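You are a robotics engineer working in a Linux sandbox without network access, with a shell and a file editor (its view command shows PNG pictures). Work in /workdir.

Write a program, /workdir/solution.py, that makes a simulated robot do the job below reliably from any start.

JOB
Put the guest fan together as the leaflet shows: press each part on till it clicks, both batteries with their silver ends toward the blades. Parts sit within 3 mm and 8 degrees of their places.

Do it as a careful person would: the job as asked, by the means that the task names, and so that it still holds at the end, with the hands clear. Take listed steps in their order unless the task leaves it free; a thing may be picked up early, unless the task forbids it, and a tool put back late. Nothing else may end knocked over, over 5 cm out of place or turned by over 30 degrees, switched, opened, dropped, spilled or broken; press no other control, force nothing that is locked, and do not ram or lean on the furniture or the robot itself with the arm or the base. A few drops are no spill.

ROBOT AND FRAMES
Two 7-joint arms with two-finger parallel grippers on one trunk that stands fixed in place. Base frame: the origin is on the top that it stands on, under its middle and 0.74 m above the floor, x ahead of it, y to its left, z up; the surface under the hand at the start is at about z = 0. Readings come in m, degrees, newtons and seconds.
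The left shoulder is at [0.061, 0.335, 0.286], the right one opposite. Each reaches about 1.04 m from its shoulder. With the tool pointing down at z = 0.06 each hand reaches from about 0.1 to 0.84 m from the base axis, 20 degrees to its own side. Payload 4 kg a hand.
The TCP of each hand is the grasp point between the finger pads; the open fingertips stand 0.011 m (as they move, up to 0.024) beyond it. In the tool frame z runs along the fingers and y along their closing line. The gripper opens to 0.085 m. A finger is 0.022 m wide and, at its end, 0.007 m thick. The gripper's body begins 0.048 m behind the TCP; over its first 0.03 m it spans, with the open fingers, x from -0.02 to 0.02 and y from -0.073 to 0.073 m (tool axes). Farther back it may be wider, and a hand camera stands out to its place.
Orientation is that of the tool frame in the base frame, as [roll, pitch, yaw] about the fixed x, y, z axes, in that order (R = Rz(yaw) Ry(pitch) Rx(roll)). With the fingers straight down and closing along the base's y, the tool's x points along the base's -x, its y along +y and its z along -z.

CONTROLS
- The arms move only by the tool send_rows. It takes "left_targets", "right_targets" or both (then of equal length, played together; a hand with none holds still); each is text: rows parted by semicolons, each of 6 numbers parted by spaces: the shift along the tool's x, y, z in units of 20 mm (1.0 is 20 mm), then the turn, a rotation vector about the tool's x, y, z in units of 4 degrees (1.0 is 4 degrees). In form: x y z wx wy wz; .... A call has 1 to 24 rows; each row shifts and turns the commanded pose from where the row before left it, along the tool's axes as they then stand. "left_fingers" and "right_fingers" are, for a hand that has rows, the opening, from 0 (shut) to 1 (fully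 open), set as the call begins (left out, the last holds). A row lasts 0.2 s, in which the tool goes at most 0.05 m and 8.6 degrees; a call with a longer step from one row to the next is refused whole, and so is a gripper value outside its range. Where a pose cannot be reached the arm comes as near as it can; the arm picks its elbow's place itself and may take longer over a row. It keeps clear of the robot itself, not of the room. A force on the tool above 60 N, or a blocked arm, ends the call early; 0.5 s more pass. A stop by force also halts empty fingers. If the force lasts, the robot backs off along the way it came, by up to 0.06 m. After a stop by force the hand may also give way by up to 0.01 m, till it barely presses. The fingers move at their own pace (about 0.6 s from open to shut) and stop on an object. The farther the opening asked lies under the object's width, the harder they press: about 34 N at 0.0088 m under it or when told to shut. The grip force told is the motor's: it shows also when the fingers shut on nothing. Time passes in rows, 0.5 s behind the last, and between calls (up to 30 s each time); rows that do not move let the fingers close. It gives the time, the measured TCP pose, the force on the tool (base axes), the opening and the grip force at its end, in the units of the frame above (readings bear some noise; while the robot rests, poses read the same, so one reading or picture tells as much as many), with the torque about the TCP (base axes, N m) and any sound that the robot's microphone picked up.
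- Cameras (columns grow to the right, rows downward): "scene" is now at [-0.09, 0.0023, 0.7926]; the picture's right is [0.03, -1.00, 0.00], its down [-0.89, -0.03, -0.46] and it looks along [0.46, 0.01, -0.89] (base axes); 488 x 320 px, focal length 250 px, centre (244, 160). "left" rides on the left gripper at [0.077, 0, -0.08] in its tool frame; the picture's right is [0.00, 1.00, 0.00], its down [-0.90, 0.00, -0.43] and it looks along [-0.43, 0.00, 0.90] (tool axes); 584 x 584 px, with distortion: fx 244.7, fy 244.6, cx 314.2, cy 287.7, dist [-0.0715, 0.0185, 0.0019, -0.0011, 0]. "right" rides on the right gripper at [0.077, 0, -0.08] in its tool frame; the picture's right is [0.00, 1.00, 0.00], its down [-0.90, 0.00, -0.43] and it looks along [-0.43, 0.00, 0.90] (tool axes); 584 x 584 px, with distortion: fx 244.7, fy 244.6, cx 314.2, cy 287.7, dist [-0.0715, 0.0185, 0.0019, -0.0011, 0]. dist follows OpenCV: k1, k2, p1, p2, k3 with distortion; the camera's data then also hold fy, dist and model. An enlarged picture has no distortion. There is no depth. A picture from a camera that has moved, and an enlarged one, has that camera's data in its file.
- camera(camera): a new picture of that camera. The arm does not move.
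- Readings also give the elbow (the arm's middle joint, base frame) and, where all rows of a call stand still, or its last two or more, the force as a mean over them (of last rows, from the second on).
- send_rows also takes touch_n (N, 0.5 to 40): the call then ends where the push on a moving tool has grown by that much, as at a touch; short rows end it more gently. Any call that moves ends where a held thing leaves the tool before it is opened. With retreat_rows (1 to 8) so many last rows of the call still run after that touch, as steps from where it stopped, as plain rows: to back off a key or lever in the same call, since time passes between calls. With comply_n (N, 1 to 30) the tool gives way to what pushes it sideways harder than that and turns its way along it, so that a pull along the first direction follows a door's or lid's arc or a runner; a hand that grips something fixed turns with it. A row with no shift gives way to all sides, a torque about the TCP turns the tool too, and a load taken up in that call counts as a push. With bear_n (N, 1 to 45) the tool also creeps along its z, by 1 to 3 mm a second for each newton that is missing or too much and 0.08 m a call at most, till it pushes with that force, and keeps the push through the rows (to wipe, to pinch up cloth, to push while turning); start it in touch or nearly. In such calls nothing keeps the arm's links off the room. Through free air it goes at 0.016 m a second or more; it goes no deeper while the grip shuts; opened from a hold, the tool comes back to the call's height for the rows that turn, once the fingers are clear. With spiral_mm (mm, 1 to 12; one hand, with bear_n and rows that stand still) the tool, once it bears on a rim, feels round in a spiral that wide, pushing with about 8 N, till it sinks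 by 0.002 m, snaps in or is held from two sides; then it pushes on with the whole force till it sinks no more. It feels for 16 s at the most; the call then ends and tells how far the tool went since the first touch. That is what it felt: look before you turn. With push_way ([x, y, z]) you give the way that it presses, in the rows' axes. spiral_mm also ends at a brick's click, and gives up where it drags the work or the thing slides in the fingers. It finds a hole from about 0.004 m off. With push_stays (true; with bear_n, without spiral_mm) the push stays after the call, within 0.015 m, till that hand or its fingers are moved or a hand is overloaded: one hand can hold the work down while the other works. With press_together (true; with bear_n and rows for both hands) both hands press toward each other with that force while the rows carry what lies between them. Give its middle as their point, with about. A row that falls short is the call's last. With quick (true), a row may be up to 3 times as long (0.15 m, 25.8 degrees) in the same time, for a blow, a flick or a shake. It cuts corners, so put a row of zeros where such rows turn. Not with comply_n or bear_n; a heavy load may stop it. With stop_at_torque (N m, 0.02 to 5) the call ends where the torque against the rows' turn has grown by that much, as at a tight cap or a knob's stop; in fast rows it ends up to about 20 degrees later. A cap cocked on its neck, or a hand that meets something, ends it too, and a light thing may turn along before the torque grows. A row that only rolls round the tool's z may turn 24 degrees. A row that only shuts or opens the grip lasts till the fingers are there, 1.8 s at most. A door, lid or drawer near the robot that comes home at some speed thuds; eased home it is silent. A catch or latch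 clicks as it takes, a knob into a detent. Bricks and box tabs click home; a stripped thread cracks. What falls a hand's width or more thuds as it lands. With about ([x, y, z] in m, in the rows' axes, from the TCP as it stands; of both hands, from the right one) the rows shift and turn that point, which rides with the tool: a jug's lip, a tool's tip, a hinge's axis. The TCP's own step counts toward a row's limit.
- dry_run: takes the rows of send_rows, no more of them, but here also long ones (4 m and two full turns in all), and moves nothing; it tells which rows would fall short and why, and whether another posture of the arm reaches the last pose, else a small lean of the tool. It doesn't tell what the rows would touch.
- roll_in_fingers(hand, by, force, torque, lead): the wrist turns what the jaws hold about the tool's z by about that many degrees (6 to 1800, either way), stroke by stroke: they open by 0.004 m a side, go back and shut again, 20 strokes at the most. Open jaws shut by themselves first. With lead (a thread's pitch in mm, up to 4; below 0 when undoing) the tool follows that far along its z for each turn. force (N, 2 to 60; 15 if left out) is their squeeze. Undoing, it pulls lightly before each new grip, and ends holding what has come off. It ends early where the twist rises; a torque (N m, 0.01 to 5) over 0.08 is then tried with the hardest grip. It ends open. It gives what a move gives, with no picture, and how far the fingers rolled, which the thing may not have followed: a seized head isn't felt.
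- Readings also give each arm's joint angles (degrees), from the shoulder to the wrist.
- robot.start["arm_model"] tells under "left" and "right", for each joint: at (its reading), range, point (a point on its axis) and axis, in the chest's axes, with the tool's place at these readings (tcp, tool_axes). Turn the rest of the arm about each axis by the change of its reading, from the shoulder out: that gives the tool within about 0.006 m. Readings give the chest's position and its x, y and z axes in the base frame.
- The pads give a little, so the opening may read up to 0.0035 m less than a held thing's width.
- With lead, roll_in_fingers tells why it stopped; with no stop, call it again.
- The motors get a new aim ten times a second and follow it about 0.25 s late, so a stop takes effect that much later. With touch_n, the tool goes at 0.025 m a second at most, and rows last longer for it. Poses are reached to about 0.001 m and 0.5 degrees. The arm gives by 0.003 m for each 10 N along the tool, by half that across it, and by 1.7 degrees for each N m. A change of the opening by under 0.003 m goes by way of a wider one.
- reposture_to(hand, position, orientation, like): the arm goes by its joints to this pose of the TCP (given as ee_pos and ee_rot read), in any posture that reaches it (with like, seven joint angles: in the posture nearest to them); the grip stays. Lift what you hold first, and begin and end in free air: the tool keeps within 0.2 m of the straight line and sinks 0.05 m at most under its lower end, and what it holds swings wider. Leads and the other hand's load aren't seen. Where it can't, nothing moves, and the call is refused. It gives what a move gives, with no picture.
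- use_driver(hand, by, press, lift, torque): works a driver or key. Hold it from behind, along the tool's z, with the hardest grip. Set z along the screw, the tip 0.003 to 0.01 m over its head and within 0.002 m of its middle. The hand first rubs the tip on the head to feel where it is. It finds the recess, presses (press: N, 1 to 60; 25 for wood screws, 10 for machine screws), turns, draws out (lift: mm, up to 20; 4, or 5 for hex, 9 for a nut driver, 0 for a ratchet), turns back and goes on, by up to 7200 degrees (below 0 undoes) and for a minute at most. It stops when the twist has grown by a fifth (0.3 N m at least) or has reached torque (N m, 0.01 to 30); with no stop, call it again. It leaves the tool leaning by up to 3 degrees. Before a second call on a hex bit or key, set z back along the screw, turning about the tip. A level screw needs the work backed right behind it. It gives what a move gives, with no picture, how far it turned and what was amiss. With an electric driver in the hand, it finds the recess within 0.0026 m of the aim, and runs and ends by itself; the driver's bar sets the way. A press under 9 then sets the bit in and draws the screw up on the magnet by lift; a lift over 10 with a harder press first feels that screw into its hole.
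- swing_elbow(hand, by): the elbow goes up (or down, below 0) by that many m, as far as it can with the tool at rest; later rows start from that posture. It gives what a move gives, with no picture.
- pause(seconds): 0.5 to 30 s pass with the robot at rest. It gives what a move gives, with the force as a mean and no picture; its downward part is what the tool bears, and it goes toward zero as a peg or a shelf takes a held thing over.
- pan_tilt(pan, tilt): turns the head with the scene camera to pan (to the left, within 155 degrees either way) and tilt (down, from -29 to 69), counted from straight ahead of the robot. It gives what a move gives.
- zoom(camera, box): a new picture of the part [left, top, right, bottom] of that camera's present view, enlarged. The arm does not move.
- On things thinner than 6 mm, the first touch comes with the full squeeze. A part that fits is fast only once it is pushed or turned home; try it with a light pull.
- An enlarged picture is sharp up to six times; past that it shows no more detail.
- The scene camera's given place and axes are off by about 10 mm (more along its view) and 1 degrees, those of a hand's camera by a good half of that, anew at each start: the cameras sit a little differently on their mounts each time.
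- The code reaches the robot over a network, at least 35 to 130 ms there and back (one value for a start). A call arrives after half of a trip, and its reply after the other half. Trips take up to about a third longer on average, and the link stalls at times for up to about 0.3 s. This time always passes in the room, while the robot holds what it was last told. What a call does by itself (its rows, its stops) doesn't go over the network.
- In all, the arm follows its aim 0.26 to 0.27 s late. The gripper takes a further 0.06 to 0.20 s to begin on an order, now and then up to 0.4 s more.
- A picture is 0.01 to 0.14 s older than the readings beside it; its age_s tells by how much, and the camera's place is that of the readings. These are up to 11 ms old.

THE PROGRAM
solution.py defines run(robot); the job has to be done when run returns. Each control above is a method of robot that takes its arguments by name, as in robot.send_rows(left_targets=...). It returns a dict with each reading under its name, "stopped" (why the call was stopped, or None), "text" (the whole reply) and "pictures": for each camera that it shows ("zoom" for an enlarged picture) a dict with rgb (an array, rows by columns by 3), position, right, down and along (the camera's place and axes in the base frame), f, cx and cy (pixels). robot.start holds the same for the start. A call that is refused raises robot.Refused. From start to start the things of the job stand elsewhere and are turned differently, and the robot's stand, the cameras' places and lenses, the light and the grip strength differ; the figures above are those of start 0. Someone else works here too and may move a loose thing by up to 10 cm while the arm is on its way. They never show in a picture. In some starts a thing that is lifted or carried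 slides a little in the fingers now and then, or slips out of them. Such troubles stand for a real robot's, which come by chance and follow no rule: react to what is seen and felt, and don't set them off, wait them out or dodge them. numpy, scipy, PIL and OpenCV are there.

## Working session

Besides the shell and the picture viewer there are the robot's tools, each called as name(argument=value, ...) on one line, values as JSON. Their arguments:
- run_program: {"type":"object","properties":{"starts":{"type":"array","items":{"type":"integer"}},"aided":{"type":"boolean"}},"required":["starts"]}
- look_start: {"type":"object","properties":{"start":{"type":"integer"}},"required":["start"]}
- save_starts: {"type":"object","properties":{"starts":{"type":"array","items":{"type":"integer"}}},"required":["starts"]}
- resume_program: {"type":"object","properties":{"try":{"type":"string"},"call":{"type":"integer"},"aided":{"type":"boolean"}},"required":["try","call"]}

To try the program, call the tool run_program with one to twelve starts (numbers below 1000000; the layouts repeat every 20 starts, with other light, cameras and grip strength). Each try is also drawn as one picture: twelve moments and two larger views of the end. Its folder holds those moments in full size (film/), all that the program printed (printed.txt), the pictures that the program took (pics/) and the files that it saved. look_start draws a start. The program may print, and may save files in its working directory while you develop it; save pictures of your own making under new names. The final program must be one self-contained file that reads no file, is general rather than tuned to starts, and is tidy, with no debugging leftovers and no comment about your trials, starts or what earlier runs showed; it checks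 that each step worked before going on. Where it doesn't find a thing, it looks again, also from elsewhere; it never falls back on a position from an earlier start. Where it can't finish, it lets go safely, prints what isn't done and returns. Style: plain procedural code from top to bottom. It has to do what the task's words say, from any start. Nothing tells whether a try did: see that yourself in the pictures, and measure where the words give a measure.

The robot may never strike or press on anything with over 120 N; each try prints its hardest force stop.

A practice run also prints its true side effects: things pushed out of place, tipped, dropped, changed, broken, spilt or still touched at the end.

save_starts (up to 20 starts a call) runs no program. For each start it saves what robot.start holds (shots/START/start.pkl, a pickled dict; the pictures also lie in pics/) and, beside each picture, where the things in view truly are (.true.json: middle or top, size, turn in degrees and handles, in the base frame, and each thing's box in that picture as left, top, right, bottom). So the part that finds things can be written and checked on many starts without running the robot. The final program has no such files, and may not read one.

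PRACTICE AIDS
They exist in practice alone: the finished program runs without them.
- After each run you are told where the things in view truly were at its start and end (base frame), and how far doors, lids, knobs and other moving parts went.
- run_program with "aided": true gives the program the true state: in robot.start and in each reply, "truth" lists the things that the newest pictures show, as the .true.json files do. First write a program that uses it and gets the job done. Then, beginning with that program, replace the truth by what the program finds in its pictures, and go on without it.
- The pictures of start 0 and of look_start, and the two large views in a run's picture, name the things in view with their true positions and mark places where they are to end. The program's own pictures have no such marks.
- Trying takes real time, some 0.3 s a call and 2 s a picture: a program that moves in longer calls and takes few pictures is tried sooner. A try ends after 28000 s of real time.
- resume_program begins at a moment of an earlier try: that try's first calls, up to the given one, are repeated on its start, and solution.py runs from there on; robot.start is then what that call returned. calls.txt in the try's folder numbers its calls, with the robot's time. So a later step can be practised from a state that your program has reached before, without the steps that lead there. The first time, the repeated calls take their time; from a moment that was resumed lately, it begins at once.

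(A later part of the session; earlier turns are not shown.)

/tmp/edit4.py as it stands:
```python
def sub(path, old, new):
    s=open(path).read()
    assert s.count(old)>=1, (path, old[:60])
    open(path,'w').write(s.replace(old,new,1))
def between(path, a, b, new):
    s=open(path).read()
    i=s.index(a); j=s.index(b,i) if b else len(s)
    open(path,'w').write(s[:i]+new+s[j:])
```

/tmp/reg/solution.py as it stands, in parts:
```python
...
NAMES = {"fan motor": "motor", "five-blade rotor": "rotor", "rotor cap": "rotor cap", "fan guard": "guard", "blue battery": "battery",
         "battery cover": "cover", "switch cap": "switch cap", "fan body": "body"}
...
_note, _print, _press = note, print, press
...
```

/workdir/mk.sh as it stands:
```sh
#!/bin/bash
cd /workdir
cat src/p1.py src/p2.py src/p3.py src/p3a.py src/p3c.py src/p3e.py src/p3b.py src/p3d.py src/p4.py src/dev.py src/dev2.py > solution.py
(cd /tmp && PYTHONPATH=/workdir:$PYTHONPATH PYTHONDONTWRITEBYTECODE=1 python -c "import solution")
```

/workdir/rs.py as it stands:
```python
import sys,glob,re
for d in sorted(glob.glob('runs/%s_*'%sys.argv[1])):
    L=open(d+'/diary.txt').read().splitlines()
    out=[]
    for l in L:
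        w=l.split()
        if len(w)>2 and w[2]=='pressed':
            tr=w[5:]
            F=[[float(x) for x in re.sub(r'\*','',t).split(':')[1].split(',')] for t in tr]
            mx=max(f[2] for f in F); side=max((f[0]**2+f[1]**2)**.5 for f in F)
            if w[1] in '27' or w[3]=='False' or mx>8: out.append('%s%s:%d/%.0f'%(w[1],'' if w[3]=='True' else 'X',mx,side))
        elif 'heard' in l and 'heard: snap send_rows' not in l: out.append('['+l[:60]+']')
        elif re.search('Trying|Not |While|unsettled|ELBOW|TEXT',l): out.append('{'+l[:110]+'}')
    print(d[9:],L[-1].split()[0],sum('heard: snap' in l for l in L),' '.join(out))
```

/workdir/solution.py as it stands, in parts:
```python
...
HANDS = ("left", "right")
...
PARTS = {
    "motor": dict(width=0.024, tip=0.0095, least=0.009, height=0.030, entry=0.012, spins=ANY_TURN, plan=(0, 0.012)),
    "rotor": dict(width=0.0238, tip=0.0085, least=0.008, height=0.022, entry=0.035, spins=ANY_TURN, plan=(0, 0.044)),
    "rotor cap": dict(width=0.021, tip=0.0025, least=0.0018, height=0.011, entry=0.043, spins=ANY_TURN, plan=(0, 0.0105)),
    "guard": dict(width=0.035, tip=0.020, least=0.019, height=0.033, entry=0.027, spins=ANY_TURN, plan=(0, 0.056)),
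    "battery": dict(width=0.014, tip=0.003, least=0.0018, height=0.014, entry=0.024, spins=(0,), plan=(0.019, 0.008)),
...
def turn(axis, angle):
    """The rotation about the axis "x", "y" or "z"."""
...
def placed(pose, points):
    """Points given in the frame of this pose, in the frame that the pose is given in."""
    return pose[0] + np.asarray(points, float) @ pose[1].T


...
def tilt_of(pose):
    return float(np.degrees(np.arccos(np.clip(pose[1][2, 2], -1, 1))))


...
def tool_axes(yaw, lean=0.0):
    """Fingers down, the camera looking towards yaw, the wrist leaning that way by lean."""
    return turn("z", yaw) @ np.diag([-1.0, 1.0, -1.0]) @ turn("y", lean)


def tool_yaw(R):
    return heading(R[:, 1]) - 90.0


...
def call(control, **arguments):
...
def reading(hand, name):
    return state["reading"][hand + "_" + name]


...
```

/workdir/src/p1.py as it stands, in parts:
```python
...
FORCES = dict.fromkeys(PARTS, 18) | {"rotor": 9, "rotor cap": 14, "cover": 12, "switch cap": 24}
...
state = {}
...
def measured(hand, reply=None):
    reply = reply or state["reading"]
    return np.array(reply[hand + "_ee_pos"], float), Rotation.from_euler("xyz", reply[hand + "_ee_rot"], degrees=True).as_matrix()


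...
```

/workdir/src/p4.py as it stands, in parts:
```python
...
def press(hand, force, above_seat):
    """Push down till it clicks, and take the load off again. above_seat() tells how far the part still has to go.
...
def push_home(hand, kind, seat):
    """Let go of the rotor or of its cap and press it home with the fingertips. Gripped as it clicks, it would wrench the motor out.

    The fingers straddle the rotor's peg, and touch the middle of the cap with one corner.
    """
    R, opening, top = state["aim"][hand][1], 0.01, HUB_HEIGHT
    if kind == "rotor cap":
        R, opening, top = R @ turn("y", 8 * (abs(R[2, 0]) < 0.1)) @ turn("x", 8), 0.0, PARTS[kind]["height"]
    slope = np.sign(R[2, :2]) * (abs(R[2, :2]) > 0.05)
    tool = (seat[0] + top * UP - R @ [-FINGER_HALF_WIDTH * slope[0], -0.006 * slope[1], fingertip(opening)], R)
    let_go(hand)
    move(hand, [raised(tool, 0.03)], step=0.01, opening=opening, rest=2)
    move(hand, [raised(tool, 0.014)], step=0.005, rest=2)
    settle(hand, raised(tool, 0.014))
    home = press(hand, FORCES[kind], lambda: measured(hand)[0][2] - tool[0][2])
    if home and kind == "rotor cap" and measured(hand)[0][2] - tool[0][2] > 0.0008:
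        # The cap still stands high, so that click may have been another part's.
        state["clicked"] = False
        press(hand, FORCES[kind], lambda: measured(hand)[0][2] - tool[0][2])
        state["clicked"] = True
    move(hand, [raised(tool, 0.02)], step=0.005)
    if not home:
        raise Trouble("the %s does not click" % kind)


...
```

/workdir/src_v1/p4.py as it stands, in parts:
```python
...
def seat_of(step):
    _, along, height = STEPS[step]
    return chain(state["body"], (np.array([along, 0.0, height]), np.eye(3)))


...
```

```bash
cd /workdir && python - <<'EOF'
exec(open('/tmp/edit4.py').read())
sub('src/p4.py','''    if home and kind == "rotor cap" and measured(hand)[0][2] - tool[0][2] > 0.0008:
        # The cap still stands high, so that click may have been another part's.
        state["clicked"] = False
        press(hand, FORCES[kind], lambda: measured(hand)[0][2] - tool[0][2])
        state["clicked"] = True
''','')
EOF
cp /tmp/edit4.py edit4.py; grep -E "^[0-9]+ 6 " runs/062_start232/diary.txt | cut -c1-330 | head -24; for s in 237 242 245; do echo == $s; grep -E "^[0-9]+ 6 (seat|held|pressed|fit body)" runs/062_start$s/diary.txt | cut -c1-200; done
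```

```text
494 6 TEXT send_rows left hand out of reach, approached as far as the arm can: row 5 (row 5: the arm would meet the other arm; short by 0.012 m and 2.0 degrees) [[172.0, -248.0, 250.0], [490.0, -411.0, 508.0]]
495 6 TEXT send_rows left hand out of reach, approached as far as the arm can: row 1 (row 1: the arm would meet the other arm; short by 0.034 m and 7.0 degrees) [[172.0, -248.0, 248.0], [489.0, -411.0, 508.0]]
496 6 TEXT send_rows left hand out of reach, approached as far as the arm can: row 1 (row 1: the arm would meet the other arm; short by 0.013 m and 7.0 degrees) [[172.0, -248.0, 248.0], [489.0, -411.0, 508.0]]
500 6 fit fallen cover [0.85] [ 186.3 -327.7    2.5] yaw89.0 tilt10.9 
500 6 plan cover 20.8 left (0, 25, 0, 0.029) 0 stopover
509 6 TEXT send_rows left hand out of reach, approached as far as the arm can: row 4 (row 4: the arm would meet the robot's body; short by 0.002 m and 7.0 degrees) [[191.0, -320.0, 121.0], [489.0, -411.0, 508.0]]
510 6 TEXT send_rows left hand out of reach, approached as far as the arm can: row 1 (row 1: the arm would meet the robot's body; short by 0.002 m and 8.0 degrees) [[191.0, -320.0, 120.0], [489.0, -411.0, 508.0]]
511 6 TEXT send_rows left hand out of reach, approached as far as the arm can: row 1 (row 1: the arm would meet the robot's body; short by 0.002 m and 8.0 degrees) [[191.0, -320.0, 121.0], [489.0, -411.0, 508.0]]
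512 6 TEXT send_rows left hand out of reach, approached as far as the arm can: row 1 (row 1: the arm would meet the robot's body; short by 0.002 m and 8.0 degrees) [[191.0, -320.0, 121.0], [489.0, -411.0, 508.0]]
513 6 TEXT send_rows left hand out of reach, approached as far as the arm can: row 1 (row 1: the arm would meet the robot's body; short by 0.017 m and 8.0 degrees) [[191.0, -320.0, 121.0], [489.0, -411.0, 508.0]]
514 6 TEXT send_rows left hand out of reach, approached as far as the arm can: row 1 (row 1: the arm would meet the robot's body; short by 0.016 m and 8.0 degrees) [[191.0, -320.0, 121.0], [489.0, -411.0, 508.0]]
514 6 fit cover [0.89] [ 186.8 -327.6    2.4] yaw89.0 tilt10.9 T[-0.8 -0.4 -2.4] yaw0 tilt11
524 6 held cover 0.71 [ 1.2 -0.4  0.6  1.2] T[ 0.6 -0.7  1.5] yaw1 tilt8 w30.0
529 6 swing left [0.4067 0.2275 0.4986] 0.22
552 6 fit fallen cover [0.76] [258.8 -80.    0.8] yaw30.5 tilt0.4 
567 6 fit cover [0.82] [259.6 -79.4   0.1] yaw30.5 tilt0.0 T[ 0.4 -0.6 -0.1] yaw0 tilt0
569 6 fit cover [0.8  0.73] [259.6 -79.5   0.3] yaw30.6 tilt0.0 T[ 0.4 -0.5 -0.3] yaw0 tilt0
577 6 held cover 0.74 [-0.2  0.1 -0.3 -0.4] T[-0.4 -0.3  0.4] yaw-1 tilt0 w28.9
586 6 fit body [0.74] [115.3  30.8   0. ] yaw4.4 tilt0.0 T[ 0.3 -1.2 -0. ] yaw1 tilt0
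586 6 held cover 0.70 [ 0.   0.  -0.2 -1. ] T[1.2 0.9 0.4] yaw-1 tilt0 w28.9
586 6 skim 33 [135. -85.  64.]
592 6 seat 0.00 [ 0. -0.] yaw-0.0 T[ 0.3 -1.2 -0. ] yaw1 tilt0 T[ 0.3 -1.2 -0. ] yaw1 tilt0
592 6 held cover 0.70 [-0.1  0.1 -0.5 -1.2] T[0.2 0.7 2.2] yaw-1 tilt1 w28.9
613 6 pressed False left 9.6:-0,0,0 9.5:0,-1,3 9.2:0,0,6 9.2:0,2,6 8.8:-0,-1,4 8.8:-1,0,6 8.7:-0,-1,7 8.6:-2,-1,10 8.7:0,0,6
== 237
405 6 held cover 0.66 [ 0.3 -0.  -0.1  0.3] T[ 0.3  0.  -0.1] yaw-180 tilt0 w28.7
411 6 fit body [0.67] [324.3 125.8   0. ] yaw-88.6 tilt0.0 T[ 0.3 -1.9 -0. ] yaw1 tilt0
411 6 held cover 0.77 [-0.7 -0.  -0.3 -0.3] T[0.7 1.2 0.7] yaw-180 tilt0 w28.7
416 6 seat 0.69 [ 0.4 -0.1] yaw-0.0 T[ 0.3 -1.9 -0. ] yaw1 tilt0 T[-0.1 -1.8 -0. ] yaw1 tilt0
416 6 held cover 0.70 [-2.2 -0.  -0.5 -0.1] T[-0.1  0.8  0.3] yaw180 tilt0 w28.7
437 6 pressed False left 1.2:0,0,2 0.5:-1,1,3 0.5:2,-1,4 0.3:1,-0,6 0.3:1,-1,7 0.3:-1,-1,9 0.3:-0,-1,10 0.2:-0,-1,13 0.3:-1,-1,5
440 6 held cover 0.78 [-0.6 -0.  -0.6 -0.2] T[0.2 0.8 0.4] yaw180 tilt0 w28.7
458 6 pressed False left 8.6:0,0,0 8.6:1,-0,2 8.6:1,-0,2 8.5:-0,0,5 8.5:-1,-0,7 8.5:1,-0,9 8.5:-0,0,3
460 6 held cover 0.66 [ 0.4 -0.  -0.1  0.5] T[-0.2  0.9 -0.2] yaw180 tilt0 w28.7
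474 6 pressed True left 0.7:-1,-1,-0* 0.7:-1,-1,-0*
== 242
442 6 held cover 0.71 [-0.5  1.   0.1  0.1] T[ 0.2 -0.   0.8] yaw-0 tilt0 w29.0
450 6 fit body [0.73] [174.  -38.6   0. ] yaw-17.6 tilt0.0 T[ 1.  -0.9 -0. ] yaw1 tilt0
450 6 held cover 0.71 [-0.6  1.  -0.2 -0.6] T[0.3 0.5 0.4] yaw-0 tilt0 w29.0
455 6 seat 0.00 [0. 0.] yaw0.0 T[ 1.  -0.9 -0. ] yaw1 tilt0 T[ 1.  -0.9 -0. ] yaw1 tilt0
455 6 held cover 0.71 [-0.3  0.9 -0.1 -0.7] T[-0.1  0.5  1.4] yaw-0 tilt0 w29.0
471 6 pressed False left 9.1:0,0,1 9.1:-0,0,1 9.0:0,-0,2 8.8:-0,1,5 8.5:-0,1,7 8.5:1,0,6 8.4:0,0,8 8.5:-0,-1,3
473 6 held cover 0.71 [-0.2  0.9  0.  -0.8] T[0.1 0.3 1.1] yaw-0 tilt0 w29.0
495 6 pressed False left 8.6:-1,1,1 8.6:-1,0,0 8.2:-0,0,2 8.2:1,0,3 8.1:1,-0,4 8.1:0,1,6 8.1:-0,-0,5 8.0:-2,1,11 8.1:0,-0,3
496 6 held cover 0.71 [-0.4  0.8  0.  -1. ] T[-0.1  1.   0.5] yaw-0 tilt0 w29.0
503 6 pressed True left 0.9:-1,-0,-1* 0.9:-1,-0,-1*
== 245
428 6 held cover 0.79 [-0.1  0.9 -0.3 -0.5] T[ 0.9  0.1 -0.1] yaw0 tilt0 w28.8
434 6 fit body [0.73] [196.2 124.    0. ] yaw-89.2 tilt0.0 T[-0.5 -0.4 -0. ] yaw0 tilt0
434 6 held cover 0.78 [-0.   0.8 -0.3 -0.6] T[1.2 0.9 0.8] yaw0 tilt0 w28.8
440 6 seat 0.00 [0. 0.] yaw0.0 T[-0.5 -0.4 -0. ] yaw0 tilt0 T[-0.5 -0.4 -0. ] yaw0 tilt0
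440 6 held cover 0.79 [-0.1  0.8 -0.3 -0.7] T[ 0.8 -0.   0.2] yaw0 tilt0 w28.8
457 6 pressed False left 8.9:0,0,0 9.0:-1,-0,4 8.9:1,-1,5 8.5:-1,-1,7 8.6:-0,-0,8 8.4:-0,1,9 5.9:0,0,0
459 6 held cover 0.80 [-0.1  0.8 -0.3 -0.7] T[0.4 0.3 0.4] yaw0 tilt1 w28.8
478 6 pressed False left 9.1:0,-1,1 9.1:-1,-0,1 9.0:0,-0,2 8.8:-1,0,4 8.8:-0,0,5 8.7:1,-1,8 8.7:1,0,7 8.6:-1,2,10 8.7:-1,1,3
480 6 held cover 0.80 [-0.1  0.8 -0.3 -0.8] T[0.2 0.3 0.9] yaw0 tilt1 w28.8
493 6 pressed True left 0.8:-0,0,-0* 0.8:-0,0,-0*
```

```bash
cd /workdir && ./mk.sh && cat src/x13.py >> solution.py
```

```text
(no output)
```

run_program(starts=[246,247,248,249,250,251], aided=true)

```text
start 246: the program ran to its end; ended at 1071 s after 687 calls; force stops 0; side effects: none; picture: runs/066_start246/film.png
truly, at the start (base frame, m): fan body middle [0.377, -0.027, 0.013], turned 89.0 degrees; fan motor middle [0.185, -0.027, 0.015], turned 124.0 degrees; five-blade rotor middle [0.274, 0.251, 0.016], turned 145.0 degrees; rotor cap middle [0.513, 0.004, 0.006], turned -174.0 degrees; fan guard middle [0.422, 0.287, 0.021], turned -89.0 degrees; blue battery middle [0.486, -0.081, 0.007], turned -46.0 degrees; blue battery middle [0.297, -0.073, 0.007], turned -90.0 degrees; battery cover middle [0.455, -0.289, 0.014], turned -85.0 degrees; switch cap middle [0.202, -0.24, 0.006], turned -44.0 degrees; guest fan leaflet middle [0.648, -0.096, 0.133], turned -90.0 degrees; fan head tray middle [0.358, 0.275, 0.006], turned -89.0 degrees; fan handle tray middle [0.375, -0.333, 0.006], turned -91.0 degrees
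truly, at the end (base frame, m): fan body middle [0.376, -0.033, 0.013], turned 88.0 degrees; fan motor middle [0.374, -0.105, 0.019], turned 93.0 degrees; five-blade rotor middle [0.371, -0.104, 0.032], turned 151.0 degrees; rotor cap middle [0.374, -0.105, 0.044], turned 64.0 degrees; fan guard middle [0.374, -0.105, 0.037], turned -105.0 degrees; blue battery middle [0.377, 0.001, 0.02], turned 89.0 degrees; blue battery middle [0.378, 0.058, 0.02], turned 89.0 degrees; battery cover middle [0.377, 0.029, 0.021], turned -91.0 degrees
156/1 INJECTED drop of rotor [63. 62. 64.]
156/1 Trying again: injected
407/4 INJECTED drop of battery [  26. -110.   64.]
407/4 Trying again: injected
693/7 Trying again: stopped in row 10 (left hand): the held thing left the tool; the commanded pose is now the measured one
780/7 INJECTED drop of switch cap [-99. 176.  70.]
780/7 Trying again: injected
1071/8 The fan is put together.

start 247: the program ran to its end; ended at 1062 s after 734 calls; force stops 0; side effects: none; picture: runs/066_start247/film.png
truly, at the start (base frame, m): fan body middle [0.304, -0.048, 0.013], turned -91.0 degrees; five-blade rotor middle [0.204, 0.325, 0.016], turned -90.0 degrees; rotor cap middle [0.232, 0.126, 0.006], turned -21.0 degrees; fan guard middle [0.346, 0.236, 0.021], turned -144.0 degrees; blue battery middle [0.403, -0.094, 0.007], turned -47.0 degrees; blue battery middle [0.29, -0.254, 0.012], turned 85.0 degrees; battery cover middle [0.375, -0.377, 0.014], turned -31.0 degrees; guest fan leaflet middle [0.542, 0.056, 0.133], turned -91.0 degrees; fan handle tray middle [0.32, -0.322, 0.006], turned -94.0 degrees; fan head tray middle [0.272, 0.289, 0.006], turned -90.0 degrees
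truly, at the end (base frame, m): fan body middle [0.305, -0.049, 0.013], turned -92.0 degrees; five-blade rotor middle [0.31, 0.025, 0.032], turned 30.0 degrees; fan guard middle [0.307, 0.023, 0.037], turned 170.0 degrees; battery cover middle [0.303, -0.111, 0.021], turned 88.0 degrees; switch cap middle [0.305, -0.04, 0.018], turned -169.0 degrees
204/1 INJECTED drop of rotor [-112.  -42.   64.]
204/1 Trying again: injected
507/2 INJECTED drop of rotor cap [-42. -75.  49.]
507/2 Trying again: injected
666/4 INJECTED drop of battery [ 44. 108.  64.]
666/4 Trying again: injected
789/5 INJECTED drop of battery [271. -10.  64.]
789/5 Trying again: injected
1062/8 The fan is put together.

start 248: the program ran to its end; ended at 1030 s after 686 calls; force stops 0; side effects: none; picture: runs/066_start248/film.png
truly, at the start (base frame, m): fan body middle [0.347, -0.019, 0.013], turned -84.0 degrees; fan motor middle [0.45, -0.014, 0.015], turned -168.0 degrees; five-blade rotor middle [0.244, 0.331, 0.016], turned -23.0 degrees; fan guard middle [0.377, 0.287, 0.021], turned -179.0 degrees; blue battery middle [0.329, -0.252, 0.012], turned 179.0 degrees; blue battery middle [0.24, -0.12, 0.007], turned -122.0 degrees; battery cover middle [0.456, -0.339, 0.014], turned 105.0 degrees; switch cap middle [0.407, -0.345, 0.011], turned 125.0 degrees; guest fan leaflet middle [0.644, 0.022, 0.133], turned -85.0 degrees; fan head tray middle [0.33, 0.289, 0.006], turned -95.0 degrees; fan handle tray middle [0.34, -0.33, 0.006], turned -77.0 degrees
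truly, at the end (base frame, m): fan body middle [0.348, -0.018, 0.013], turned -85.0 degrees; fan motor middle [0.342, 0.054, 0.019], turned -43.0 degrees; five-blade rotor middle [0.344, 0.056, 0.032], turned 37.0 degrees; fan guard middle [0.342, 0.054, 0.037], turned 143.0 degrees; battery cover middle [0.354, -0.08, 0.021], turned -85.0 degrees; switch cap middle [0.348, -0.01, 0.018], turned -67.0 degrees
166/1 Trying again: the rotor is no longer where it was
245/1 INJECTED drop of rotor [ -26. -116.   64.]
245/1 Trying again: injected
357/2 INJECTED drop of rotor cap [ -4. -95.  64.]
357/2 Trying again: injected
469/3 Trying again: the guard has slid in the fingers
583/4 INJECTED drop of battery [  45. -108.   53.]
583/4 Trying again: injected
715/5 INJECTED drop of battery [241. -46.  64.]
715/5 Trying again: injected
1030/8 The fan is put together.

start 249: the program ran to its end; ended at 746 s after 498 calls; force stops 0; side effects: none; picture: runs/066_start249/film.png
truly, at the start (base frame, m): fan body middle [0.388, 0.141, 0.013], turned -87.0 degrees; fan motor middle [0.246, 0.193, 0.015], turned 83.0 degrees; five-blade rotor middle [0.28, 0.432, 0.016], turned -25.0 degrees; rotor cap middle [0.298, 0.259, 0.006], turned 172.0 degrees; fan guard middle [0.413, 0.417, 0.021], turned -92.0 degrees; blue battery middle [0.253, 0.077, 0.007], turned 144.0 degrees; blue battery middle [0.28, -0.301, 0.012], turned 161.0 degrees; battery cover middle [0.232, -0.17, 0.014], turned -91.0 degrees; switch cap middle [0.362, -0.146, 0.011], turned 111.0 degrees; fan head tray middle [0.348, 0.409, 0.006], turned -92.0 degrees; fan handle tray middle [0.34, -0.186, 0.006], turned -75.0 degrees; guest fan leaflet middle [0.634, 0.129,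 0.133], turned -88.0 degrees
truly, at the end (base frame, m): fan body middle [0.389, 0.14, 0.013], turned -86.0 degrees; fan motor middle [0.385, 0.212, 0.02], turned 164.0 degrees; five-blade rotor middle [0.385, 0.209, 0.033], turned -96.0 degrees; rotor cap middle [0.385, 0.212, 0.045], turned -96.0 degrees; fan guard middle [0.385, 0.212, 0.037], turned -132.0 degrees; blue battery middle [0.391, 0.106, 0.02], turned -87.0 degrees; battery cover middle [0.393, 0.078, 0.021], turned -86.0 degrees; switch cap middle [0.389, 0.148, 0.018], turned -130.0 degrees
534/6 INJECTED drop of cover [133. -57.  33.]
534/6 Trying again: injected
746/8 Not done: a part was heard to pop out of its clips after it had clicked in.

start 250: the program ran to its end; ended at 775 s after 504 calls; force stops 0; side effects: none; picture: runs/066_start250/film.png
truly, at the start (base frame, m): fan body middle [0.293, 0.057, 0.013], turned -165.0 degrees; fan motor middle [0.476, 0.21, 0.015], turned -89.0 degrees; five-blade rotor middle [0.291, 0.393, 0.016], turned 117.0 degrees; rotor cap middle [0.328, 0.228, 0.006], turned -154.0 degrees; fan guard middle [0.424, 0.405, 0.021], turned -86.0 degrees; blue battery middle [0.247, -0.078, 0.007], turned -6.0 degrees; blue battery middle [0.47, -0.141, 0.012], turned -1.0 degrees; battery cover middle [0.424, -0.257, 0.014], turned 1.0 degrees; switch cap middle [0.387, -0.331, 0.011], turned 157.0 degrees; fan head tray middle [0.36, 0.39, 0.006], turned -86.0 degrees; fan handle tray middle [0.371, -0.225, 0.006], turned -90.0 degrees; guest fan leaflet middle [0.668, 0.07, 0.133], turned -89.0 degrees
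truly, at the end (base frame, m): fan body middle [0.298, 0.054, 0.013], turned -166.0 degrees; fan motor middle [0.368, 0.072, 0.019], turned -88.0 degrees; five-blade rotor middle [0.365, 0.072, 0.032], turned 163.0 degrees; rotor cap middle [0.368, 0.072, 0.044], turned -49.0 degrees; fan guard middle [0.368, 0.072, 0.037], turned -25.0 degrees; blue battery middle [0.265, 0.045, 0.02], turned -166.0 degrees; battery cover middle [0.238, 0.038, 0.021], turned 13.0 degrees
374/5 Trying again: the battery is no longer where it was
508/6 INJECTED drop of cover [ 47. 271.  65.]
508/6 Trying again: injected
775/8 The fan is put together.

start 251: the program ran to its end; ended at 1075 s after 713 calls; force stops 0; side effects: none; picture: runs/066_start251/film.png
truly, at the start (base frame, m): fan body middle [0.329, 0.083, 0.013], turned 179.0 degrees; fan motor middle [0.526, 0.184, 0.015], turned -133.0 degrees; five-blade rotor middle [0.303, 0.432, 0.016], turned -90.0 degrees; rotor cap middle [0.197, 0.353, 0.006], turned 26.0 degrees; fan guard middle [0.449, 0.439, 0.021], turned 56.0 degrees; blue battery middle [0.502, -0.031, 0.007], turned 11.0 degrees; blue battery middle [0.285, -0.264, 0.012], turned -58.0 degrees; battery cover middle [0.283, -0.144, 0.014], turned 115.0 degrees; switch cap middle [0.19, -0.081, 0.006], turned -43.0 degrees; fan head tray middle [0.371, 0.395, 0.006], turned -90.0 degrees; fan handle tray middle [0.347, -0.188, 0.006], turned -87.0 degrees; guest fan leaflet middle [0.663, 0.171, 0.133], turned -91.0 degrees
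truly, at the end (base frame, m): fan body middle [0.335, 0.089, 0.013], turned -179.0 degrees; fan motor middle [0.408, 0.091, 0.019], turned -13.0 degrees; five-blade rotor middle [0.41, 0.089, 0.032], turned -53.0 degrees; rotor cap middle [0.408, 0.091, 0.044], turned 72.0 degrees; fan guard middle [0.408, 0.091, 0.037], turned 102.0 degrees; blue battery middle [0.302, 0.089, 0.019], turned -180.0 degrees; battery cover middle [0.273, 0.088, 0.021], turned -178.0 degrees; switch cap middle [0.344, 0.09, 0.018], turned -40.0 degrees
93/0 Trying again: the motor is no longer where it was
174/0 INJECTED drop of motor [ -10. -123.   64.]
174/0 Trying again: injected
366/1 INJECTED drop of rotor [ 0. -0. 40.]
366/1 Trying again: injected
680/4 INJECTED drop of battery [33. 98. 64.]
680/4 Trying again: injected
971/7 INJECTED drop of switch cap [64. -1. 31.]
971/7 Trying again: injected
1075/8 The fan is put together.
```

```bash
cd /workdir && cp final_v2.py solution.py
```

```text
(no output)
```

```bash
cd /workdir && grep -E "^[0-9]+ [0123] (heard|pressed|set|seat|held)" runs/066_start249/diary.txt | cut -c1-300; python rs.py 066 | sed -E 's/\{[^}]*\}//g'; for r in runs/062_* runs/066_*; do grep -E " 2 pressed" $r/diary.txt | cut -d' ' -f4- | cut -c1-250; done
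```

```text
108 0 held motor 0.55 [-0.9 -0.2 -0.  -0. ] T[-2.3  0.4 -0.5] yaw84 tilt0 w23.5
115 0 held motor 0.59 [-1.4 -0.1  0.1  0.5] T[-1.8 -1.  -0.2] yaw84 tilt1 w23.5
122 0 seat 0.76 [0.3 0.1] yaw-0.0 T[ 0.3  0.1 -0. ] yaw-1 tilt0 T[ 0.1  0.1 -0. ] yaw-1 tilt0
122 0 held motor 0.59 [-1.2 -0.   0.1  0.2] T[-1.1 -0.4 -0.5] yaw83 tilt1 w23.5
133 0 heard: snap send_rows [0, 4]
133 0 pressed True right 0.5:-1,-0,2 0.3:-0,-0,3 -0.7:1,-1,4* -0.7:1,-1,4*
161 1 held rotor 0.64 [-1.7 -0.5  0.3  0.2] T[-1.8 -1.1  0.2] yaw-71 tilt0 w23.5
167 1 held rotor 0.65 [-1.7 -0.5  0.5  0.2] T[-1.9  0.5  0.6] yaw-71 tilt0 w23.5
171 1 seat 0.71 [-0.1  0.1] yaw-0.1 T[-0.5 -0.9 -0. ] yaw-0 tilt0 T[-0.4 -0.9 -0. ] yaw-0 tilt0
171 1 held rotor 0.65 [-1.8 -0.5  0.6  0.1] T[-1.8  0.5  0.2] yaw-71 tilt0 w23.5
177 1 set rotor 4.0 [0.6, -0.2, 0.2]
194 1 heard: snap send_rows [2, -1]
194 1 pressed True left 0.3:0,1,2* 0.3:0,1,2*
223 2 held rotor cap 0.79 [-1.4 -0.  -0.1 -0.5] T[-1.4 -0.1 -0.4] yaw173 tilt0 w20.7
229 2 held rotor cap 0.74 [-1.3 -0.1 -0.   0. ] T[-0.8 -0.2 -0.1] yaw172 tilt1 w20.7
235 2 seat 0.74 [0.4 0.1] yaw-0.0 T[ 0.1 -0.5 -0. ] yaw-0 tilt0 T[-0.4 -0.6 -0. ] yaw-0 tilt0
235 2 held rotor cap 0.82 [-1.1 -0.  -0.1  0. ] T[-1.1 -0.9 -0.4] yaw168 tilt0 w20.7
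241 2 set rotor cap 1.6 [0.6, -0.2, -0.5]
274 2 heard: snap, pop send_rows [-1, 9]
275 2 pressed True right 1.1:-0,-1,1 1.0:1,1,2 1.0:-2,0,3 0.8:1,-1,5 0.8:-0,1,6 0.7:-0,-0,7 0.7:-0,1,6 0.3:-0,-1,8 0.1:-0,1,6 0.0:-1,-0,8 -0.1:0,-1,9 -0.8:-1,0,9* -0.3:-1,0,3*
302 3 held guard 0.75 [-0.5 -0.5 -0.3 -0.1] T[-1.2 -0.4 -0.8] yaw-91 tilt0 w34.4
307 3 held guard 0.75 [-0.5 -0.5 -0.3 -0.1] T[-0.9  0.5 -0.3] yaw-91 tilt0 w34.4
312 3 seat 0.60 [-0.3 -0. ] yaw-0.0 T[-0.8 -1.3 -0. ] yaw0 tilt0 T[-0.5 -1.3  0. ] yaw0 tilt0
312 3 held guard 0.77 [-0.5 -0.5 -0.3 -0.1] T[-0.3  1.1 -0.9] yaw-91 tilt0 w34.4
321 3 heard: snap send_rows [3, 0]
321 3 pressed True left 1.1:-0,0,1 1.0:-0,-1,3 -0.2:-0,0,3* -0.2:-0,0,3*
start246 1071 8  2:10/1    7:13/2
start247 1062 8                                     2:7/2   7:9/3
start248 1030 8    2:1/1    7:8/2
start249 746 8 [274 2 heard: snap, pop send_rows [-1, 9]] 2:9/2  7:14/2 [746 8 Not done: a part was heard to pop out of its clips aft]
start250 775 8 2:9/1   7:10/1
start251 1075 8      2:10/3  6X:10/1   7:10/2
True right 1.3:0,-1,2 1.1:-1,1,3 1.1:0,-0,3 0.9:-0,-0,4 0.5:-0,-1,7 0.5:-1,0,6 0.5:-0,-0,5 0.1:0,-0,7 -0.0:-0,0,8 -0.2:0,0,9 -0.2:0,0,8 -0.3:0,0,10 -0.7:0,1,12* -0.0:0,1,0*
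True left 1.2:-0,-0,1 0.9:0,-0,2 0.9:0,0,2 0.7:-1,-0,5 0.5:-0,-0,6 0.3:-0,-0,8 -0.0:0,-0,7 -0.5:-1,-0,7* -0.1:0,0,3*
True right 1.4:1,-1,-1 1.1:-1,0,2 1.0:-0,1,3 1.0:-1,0,3 0.6:-1,-1,7 0.6:-1,-0,6 -0.1:-1,-0,9 -0.4:2,1,10* -0.1:1,-0,4*
True left 1.1:0,-0,1 1.0:0,1,3 1.0:0,-0,3 0.7:-1,-0,5 0.7:-0,0,5 0.6:0,0,6 0.0:1,0,7 -0.4:0,0,8 -0.4:0,1,8 -0.6:-0,0,11 -0.6:-0,1,11 -0.9:1,1,13* -0.3:-1,-0,5*
True right 1.2:-1,1,1* 1.2:-1,1,1*
False right 1.1:-0,-0,3 1.1:-0,-0,2 0.9:0,0,5 0.8:-0,-1,6 0.7:0,-1,9 0.7:1,-0,8 0.3:2,-1,9 0.3:1,0,10 0.3:1,1,11 0.3:-0,-1,11 0.2:0,-1,13 0.2:1,-2,13 0.1:-0,-0,15 0.7:1,1,3
True right 1.0:-0,-1,2 0.9:-0,0,4 1.1:-0,0,3 0.9:-1,0,5 0.9:0,1,6 0.4:-0,-1,7 0.4:-0,-1,6 -0.1:-1,-1,8 -0.4:2,0,8* -0.1:-0,-0,3*
True right 1.0:-0,-0,2 0.8:-1,-0,3 0.8:-0,1,1 0.6:1,-0,5 0.5:-0,-1,6 0.5:0,0,5 0.2:1,-1,7 -0.2:0,0,8 -0.2:1,-0,8 -0.4:-0,-0,8 -0.4:1,-0,8 -0.7:-1,1,10* -0.1:-1,-0,0*
True right 1.0:0,0,2 1.0:-1,0,3 0.7:1,-1,6 0.7:0,1,6 0.7:1,0,5 0.4:-0,-0,9 0.2:0,0,8 -0.7:0,1,9* -0.5:1,2,4*
True right 1.1:0,0,0 1.2:0,-0,1 1.0:-1,-0,3 0.7:0,-0,5 0.7:-0,-1,5 0.6:-1,-0,7 0.3:0,-1,8 -0.1:0,-2,8 -0.3:-1,-0,7 -0.6:1,-1,10* -0.4:1,-0,5*
True right 1.0:-0,0,1 0.9:-1,-1,3 0.6:-1,-1,5 0.7:-0,0,4 0.6:-0,0,5 0.4:0,0,6 0.0:0,1,8 -0.1:1,1,8 -0.4:-1,-1,10 -0.4:0,-1,11 -0.7:1,-2,13* -0.2:-0,1,0*
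True right 1.3:-0,-0,0 1.1:0,1,2 1.0:-0,0,2 0.8:0,0,5 0.5:0,-0,6 0.3:-1,-0,8 0.5:1,-1,6 0.2:-1,-0,8 -0.6:-0,-0,11* -0.4:1,-1,6*
True right 1.1:1,0,1 0.9:-1,-0,3 0.8:-0,-1,3 0.7:-0,-0,4 0.6:1,-1,6 0.6:0,-1,6 -0.1:-0,-1,7 -0.2:-1,-1,8 -0.2:-0,0,9 -0.7:1,-0,10* -0.2:1,0,4*
True left 1.1:-0,1,1 0.8:-1,0,4 0.7:1,0,4 0.7:-0,1,5 0.5:-0,-0,6 0.2:0,-1,6 -0.2:-0,-1,6 -0.4:0,-1,8 -0.4:-0,-0,8 -0.6:1,1,10 -0.7:-0,-0,9 -0.7:-1,-0,10 -0.7:1,1,10* -0.1:-1,0,3*
True left 1.5:-0,-0,0 1.0:-1,0,3 0.9:-1,0,2 0.7:0,1,4 0.1:-0,-0,6 0.5:0,-1,7 0.1:-0,1,7 -0.4:2,-0,7* 0.0:1,-0,1*
True left 1.2:1,0,1* 1.2:1,0,1*
True right 1.1:-0,-1,1 1.0:1,1,2 1.0:-2,0,3 0.8:1,-1,5 0.8:-0,1,6 0.7:-0,-0,7 0.7:-0,1,6 0.3:-0,-1,8 0.1:-0,1,6 0.0:-1,-0,8 -0.1:0,-1,9 -0.8:-1,0,9* -0.3:-1,0,3*
True left 1.1:0,-1,2 1.0:0,1,2 0.7:-0,-1,4 0.4:1,0,6 0.2:-0,0,8 -0.2:1,-0,9 -0.5:-0,1,7* -0.4:1,-1,5*
True right 1.0:-0,0,3 0.8:0,1,3 0.8:-1,-0,4 0.7:-1,-0,5 0.6:1,-1,6 -0.1:1,-1,7 0.1:-1,-2,7 -0.3:-1,-1,8 -0.6:3,1,10* -0.1:-1,0,2*
```

```bash
cd /workdir && awk '$2>240 && $2<262' runs/066_start249/calls.txt | tr '\n' ';'; cat > src/x20.py <<'EOF'

def run(robot):
    state.update(robot=robot, reading=robot.start, parked=dict.fromkeys(HANDS, False), mounts={}, held=None,
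                 table_middle=0.0, leaflet=None, body=(np.zeros(3), np.eye(3)), things=[], hints={}, last_place=np.zeros(3),
                 step=2, clicked=False, came_loose=False, failed=[], mistaken=[])
    state["aim"] = {hand: measured(hand) for hand in HANDS}
    hand = min(HANDS, key=lambda h: measured(h)[0][2])
    seat_z = measured(hand)[0][2] - 0.014
    out = []
    def tr(hand, h):
        f = reading(hand, "wrist_force"); keep = state["reading"]
        tip = placed(measured(hand), [0, 0, 0.024]) * 1e3
        call("camera", camera=hand); state["reading"] = keep
        t = {NAMES.get(t["name"]): t for t in state["truth"]}
        out.append("%.1f tip %.1f,%.1f F %.1f,%.1f,%.1f %s%s" % (h * 1e3, *tip[:2], *f, " ".join("%s z%.0f t%s" % (k[-3:], t[k]["centre"][2] * 1e3, t[k]["tilt"]) for k in ("motor", "rotor", "rotor cap") if k in t), "*" * state["clicked"]))
    globals()["trace"] = tr
    press(hand, 16, lambda: measured(hand)[0][2] - seat_z)
    _print("\n".join(out), state["came_loose"])
EOF
./mk.sh && cat src/x20.py >> solution.py
```

```text
177 241.3 s send_rows;178 243.2 s send_rows;179 244.6 s send_rows;180 245.4 s send_rows;181 246.8 s send_rows;182 248.6 s send_rows;183 249.4 s send_rows;184 253.6 s send_rows;185 255.4 s send_rows;186 257.3 s send_rows;187 259.1 s send_rows;188 260.9 s send_rows;
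```

resume_program(try="062_start235", call=164, aided=true)

```text
start 235: the program ran to its end; ended at 234 s after 20 calls; force stops 0; side effects: guest fan nose is still touched; picture: runs/067_start235/film.png
truly, at the start (base frame, m): fan body middle [0.251, 0.058, 0.013], turned -80.0 degrees; fan motor middle [0.282, 0.266, 0.02], turned 172.0 degrees; five-blade rotor middle [0.249, 0.373, 0.016], turned -89.0 degrees; rotor cap middle [0.276, 0.309, 0.011], turned 86.0 degrees; fan guard middle [0.392, 0.293, 0.021], turned 26.0 degrees; blue battery middle [0.25, -0.238, 0.012], turned -8.0 degrees; blue battery middle [0.137, -0.191, 0.007], turned 77.0 degrees; battery cover middle [0.395, -0.237, 0.014], turned 136.0 degrees; switch cap middle [0.168, -0.32, 0.006], turned -83.0 degrees; fan head tray middle [0.318, 0.337, 0.006], turned -89.0 degrees; guest fan leaflet middle [0.615, 0.047, 0.133], turned -91.0 degrees; fan handle tray middle [0.321, -0.225, 0.006], turned -90.0 degrees
truly, at the end (base frame, m): fan body middle [0.252, 0.056, 0.013], turned -81.0 degrees; fan motor middle [0.24, 0.128, 0.019], turned -89.0 degrees; five-blade rotor middle [0.242, 0.125, 0.032], turned -58.0 degrees; rotor cap middle [0.24, 0.128, 0.044], turned 171.0 degrees; fan guard middle [0.392, 0.293, 0.021], turned 26.0 degrees; blue battery middle [0.25, -0.238, 0.012], turned -8.0 degrees; blue battery middle [0.137, -0.191, 0.007], turned 77.0 degrees; battery cover middle [0.395, -0.237, 0.014], turned 136.0 degrees; fan head tray middle [0.318, 0.337, 0.006], turned -89.0 degrees; fan handle tray middle [0.321, -0.225, 0.006], turned -90.0 degrees; guest fan leaflet middle [0.615, 0.047, 0.133], turned -91.0 degrees
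0.3 tip 231.8,136.9 F -0.6,0.5,3.0 tor z19 t0 tor z32 t0 cap z45 t0
0.2 tip 231.9,136.9 F -0.2,-1.0,2.4 tor z19 t0 tor z32 t0 cap z45 t0
0.1 tip 232.0,137.1 F -0.9,-0.4,4.8 tor z19 t0 tor z32 t0 cap z45 t0
0.1 tip 232.0,137.2 F -0.5,-0.7,3.6 tor z19 t0 tor z32 t0 cap z45 t0
-0.1 tip 232.0,137.0 F -0.5,0.8,5.6 tor z19 t0 tor z32 t0 cap z45 t1
-0.6 tip 231.4,136.9 F 0.6,0.1,6.6 tor z19 t0 tor z32 t0 cap z44 t4
-0.6 tip 231.4,136.9 F 0.3,-0.8,7.5 tor z19 t0 tor z32 t0 cap z44 t4
-0.7 tip 231.5,136.9 F -0.1,-0.1,7.6 tor z19 t0 tor z32 t0 cap z44 t4
-1.1 tip 231.8,137.2 F -0.3,-0.4,8.9 tor z19 t0 tor z32 t0 cap z44 t0*
-0.7 tip 231.8,137.2 F -0.8,-0.7,3.2 tor z19 t0 tor z32 t0 cap z44 t0* False
```

```bash
cd /workdir && cp final_v2.py solution.py
```

```text
(no output)
```

```bash
cd /workdir && python - <<'EOF'
exec(open('edit4.py').read())
sub('src/p4.py','''        R, opening, top = R @ turn("y", 8 * (abs(R[2, 0]) < 0.1)) @ turn("x", 8), 0.0, PARTS[kind]["height"]
''','''        R, opening, top = tool_axes(tool_yaw(R)), 0.0, PARTS[kind]["height"]
''')
EOF
cat > src/x21.py <<'EOF'

_trace21, _press21, _fit21 = trace, press, fit_part
OUT = []
def trace(hand, h):
    _trace21(hand, h)
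    if state["step"] != 2: return
    F, T = np.array(reading(hand, "wrist_force")), np.array(reading(hand, "torque")); keep = state["reading"]
    M = T + np.cross(measured(hand)[0] - seat_of(0)[0], F); tilt = ""
    if F[2] > 5 and not state.get("second"):
        call("camera", camera=hand); state["reading"] = keep
        tilt = "".join("t%s" % t["tilt"] for t in state["truth"] if t["name"] == "rotor cap")
    if F[2] > 5 or state["clicked"]: OUT.append("%.1f:%.0f/%.1f/M%.0f%s%s%s" % (h * 1e3, F[2], np.hypot(*F[:2]), np.hypot(*M[:2]) * 100, tilt, "*" * state["clicked"], "P" * state["came_loose"]))
def press(hand, force, above_seat):
    OUT.clear()
    r = _press21(hand, force, above_seat)
    if state["step"] == 2:
        _print("hand tilt %.1f" % (180 - tilt_of(measured(hand))), " ".join(OUT))
        if r and not state["came_loose"]:
            OUT.clear(); state.update(second=1, clicked=False)
            _press21(hand, 13, above_seat); _print("again", " ".join(OUT[-5:])); state["clicked"] = True
    return r
def fit_part(step, careful):
    _fit21(step, careful)
    if step >= 2 and state["clicked"]: state["step"] = 9
EOF
./mk.sh && cat src/x21.py >> solution.py
```

```text
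(no output)
```

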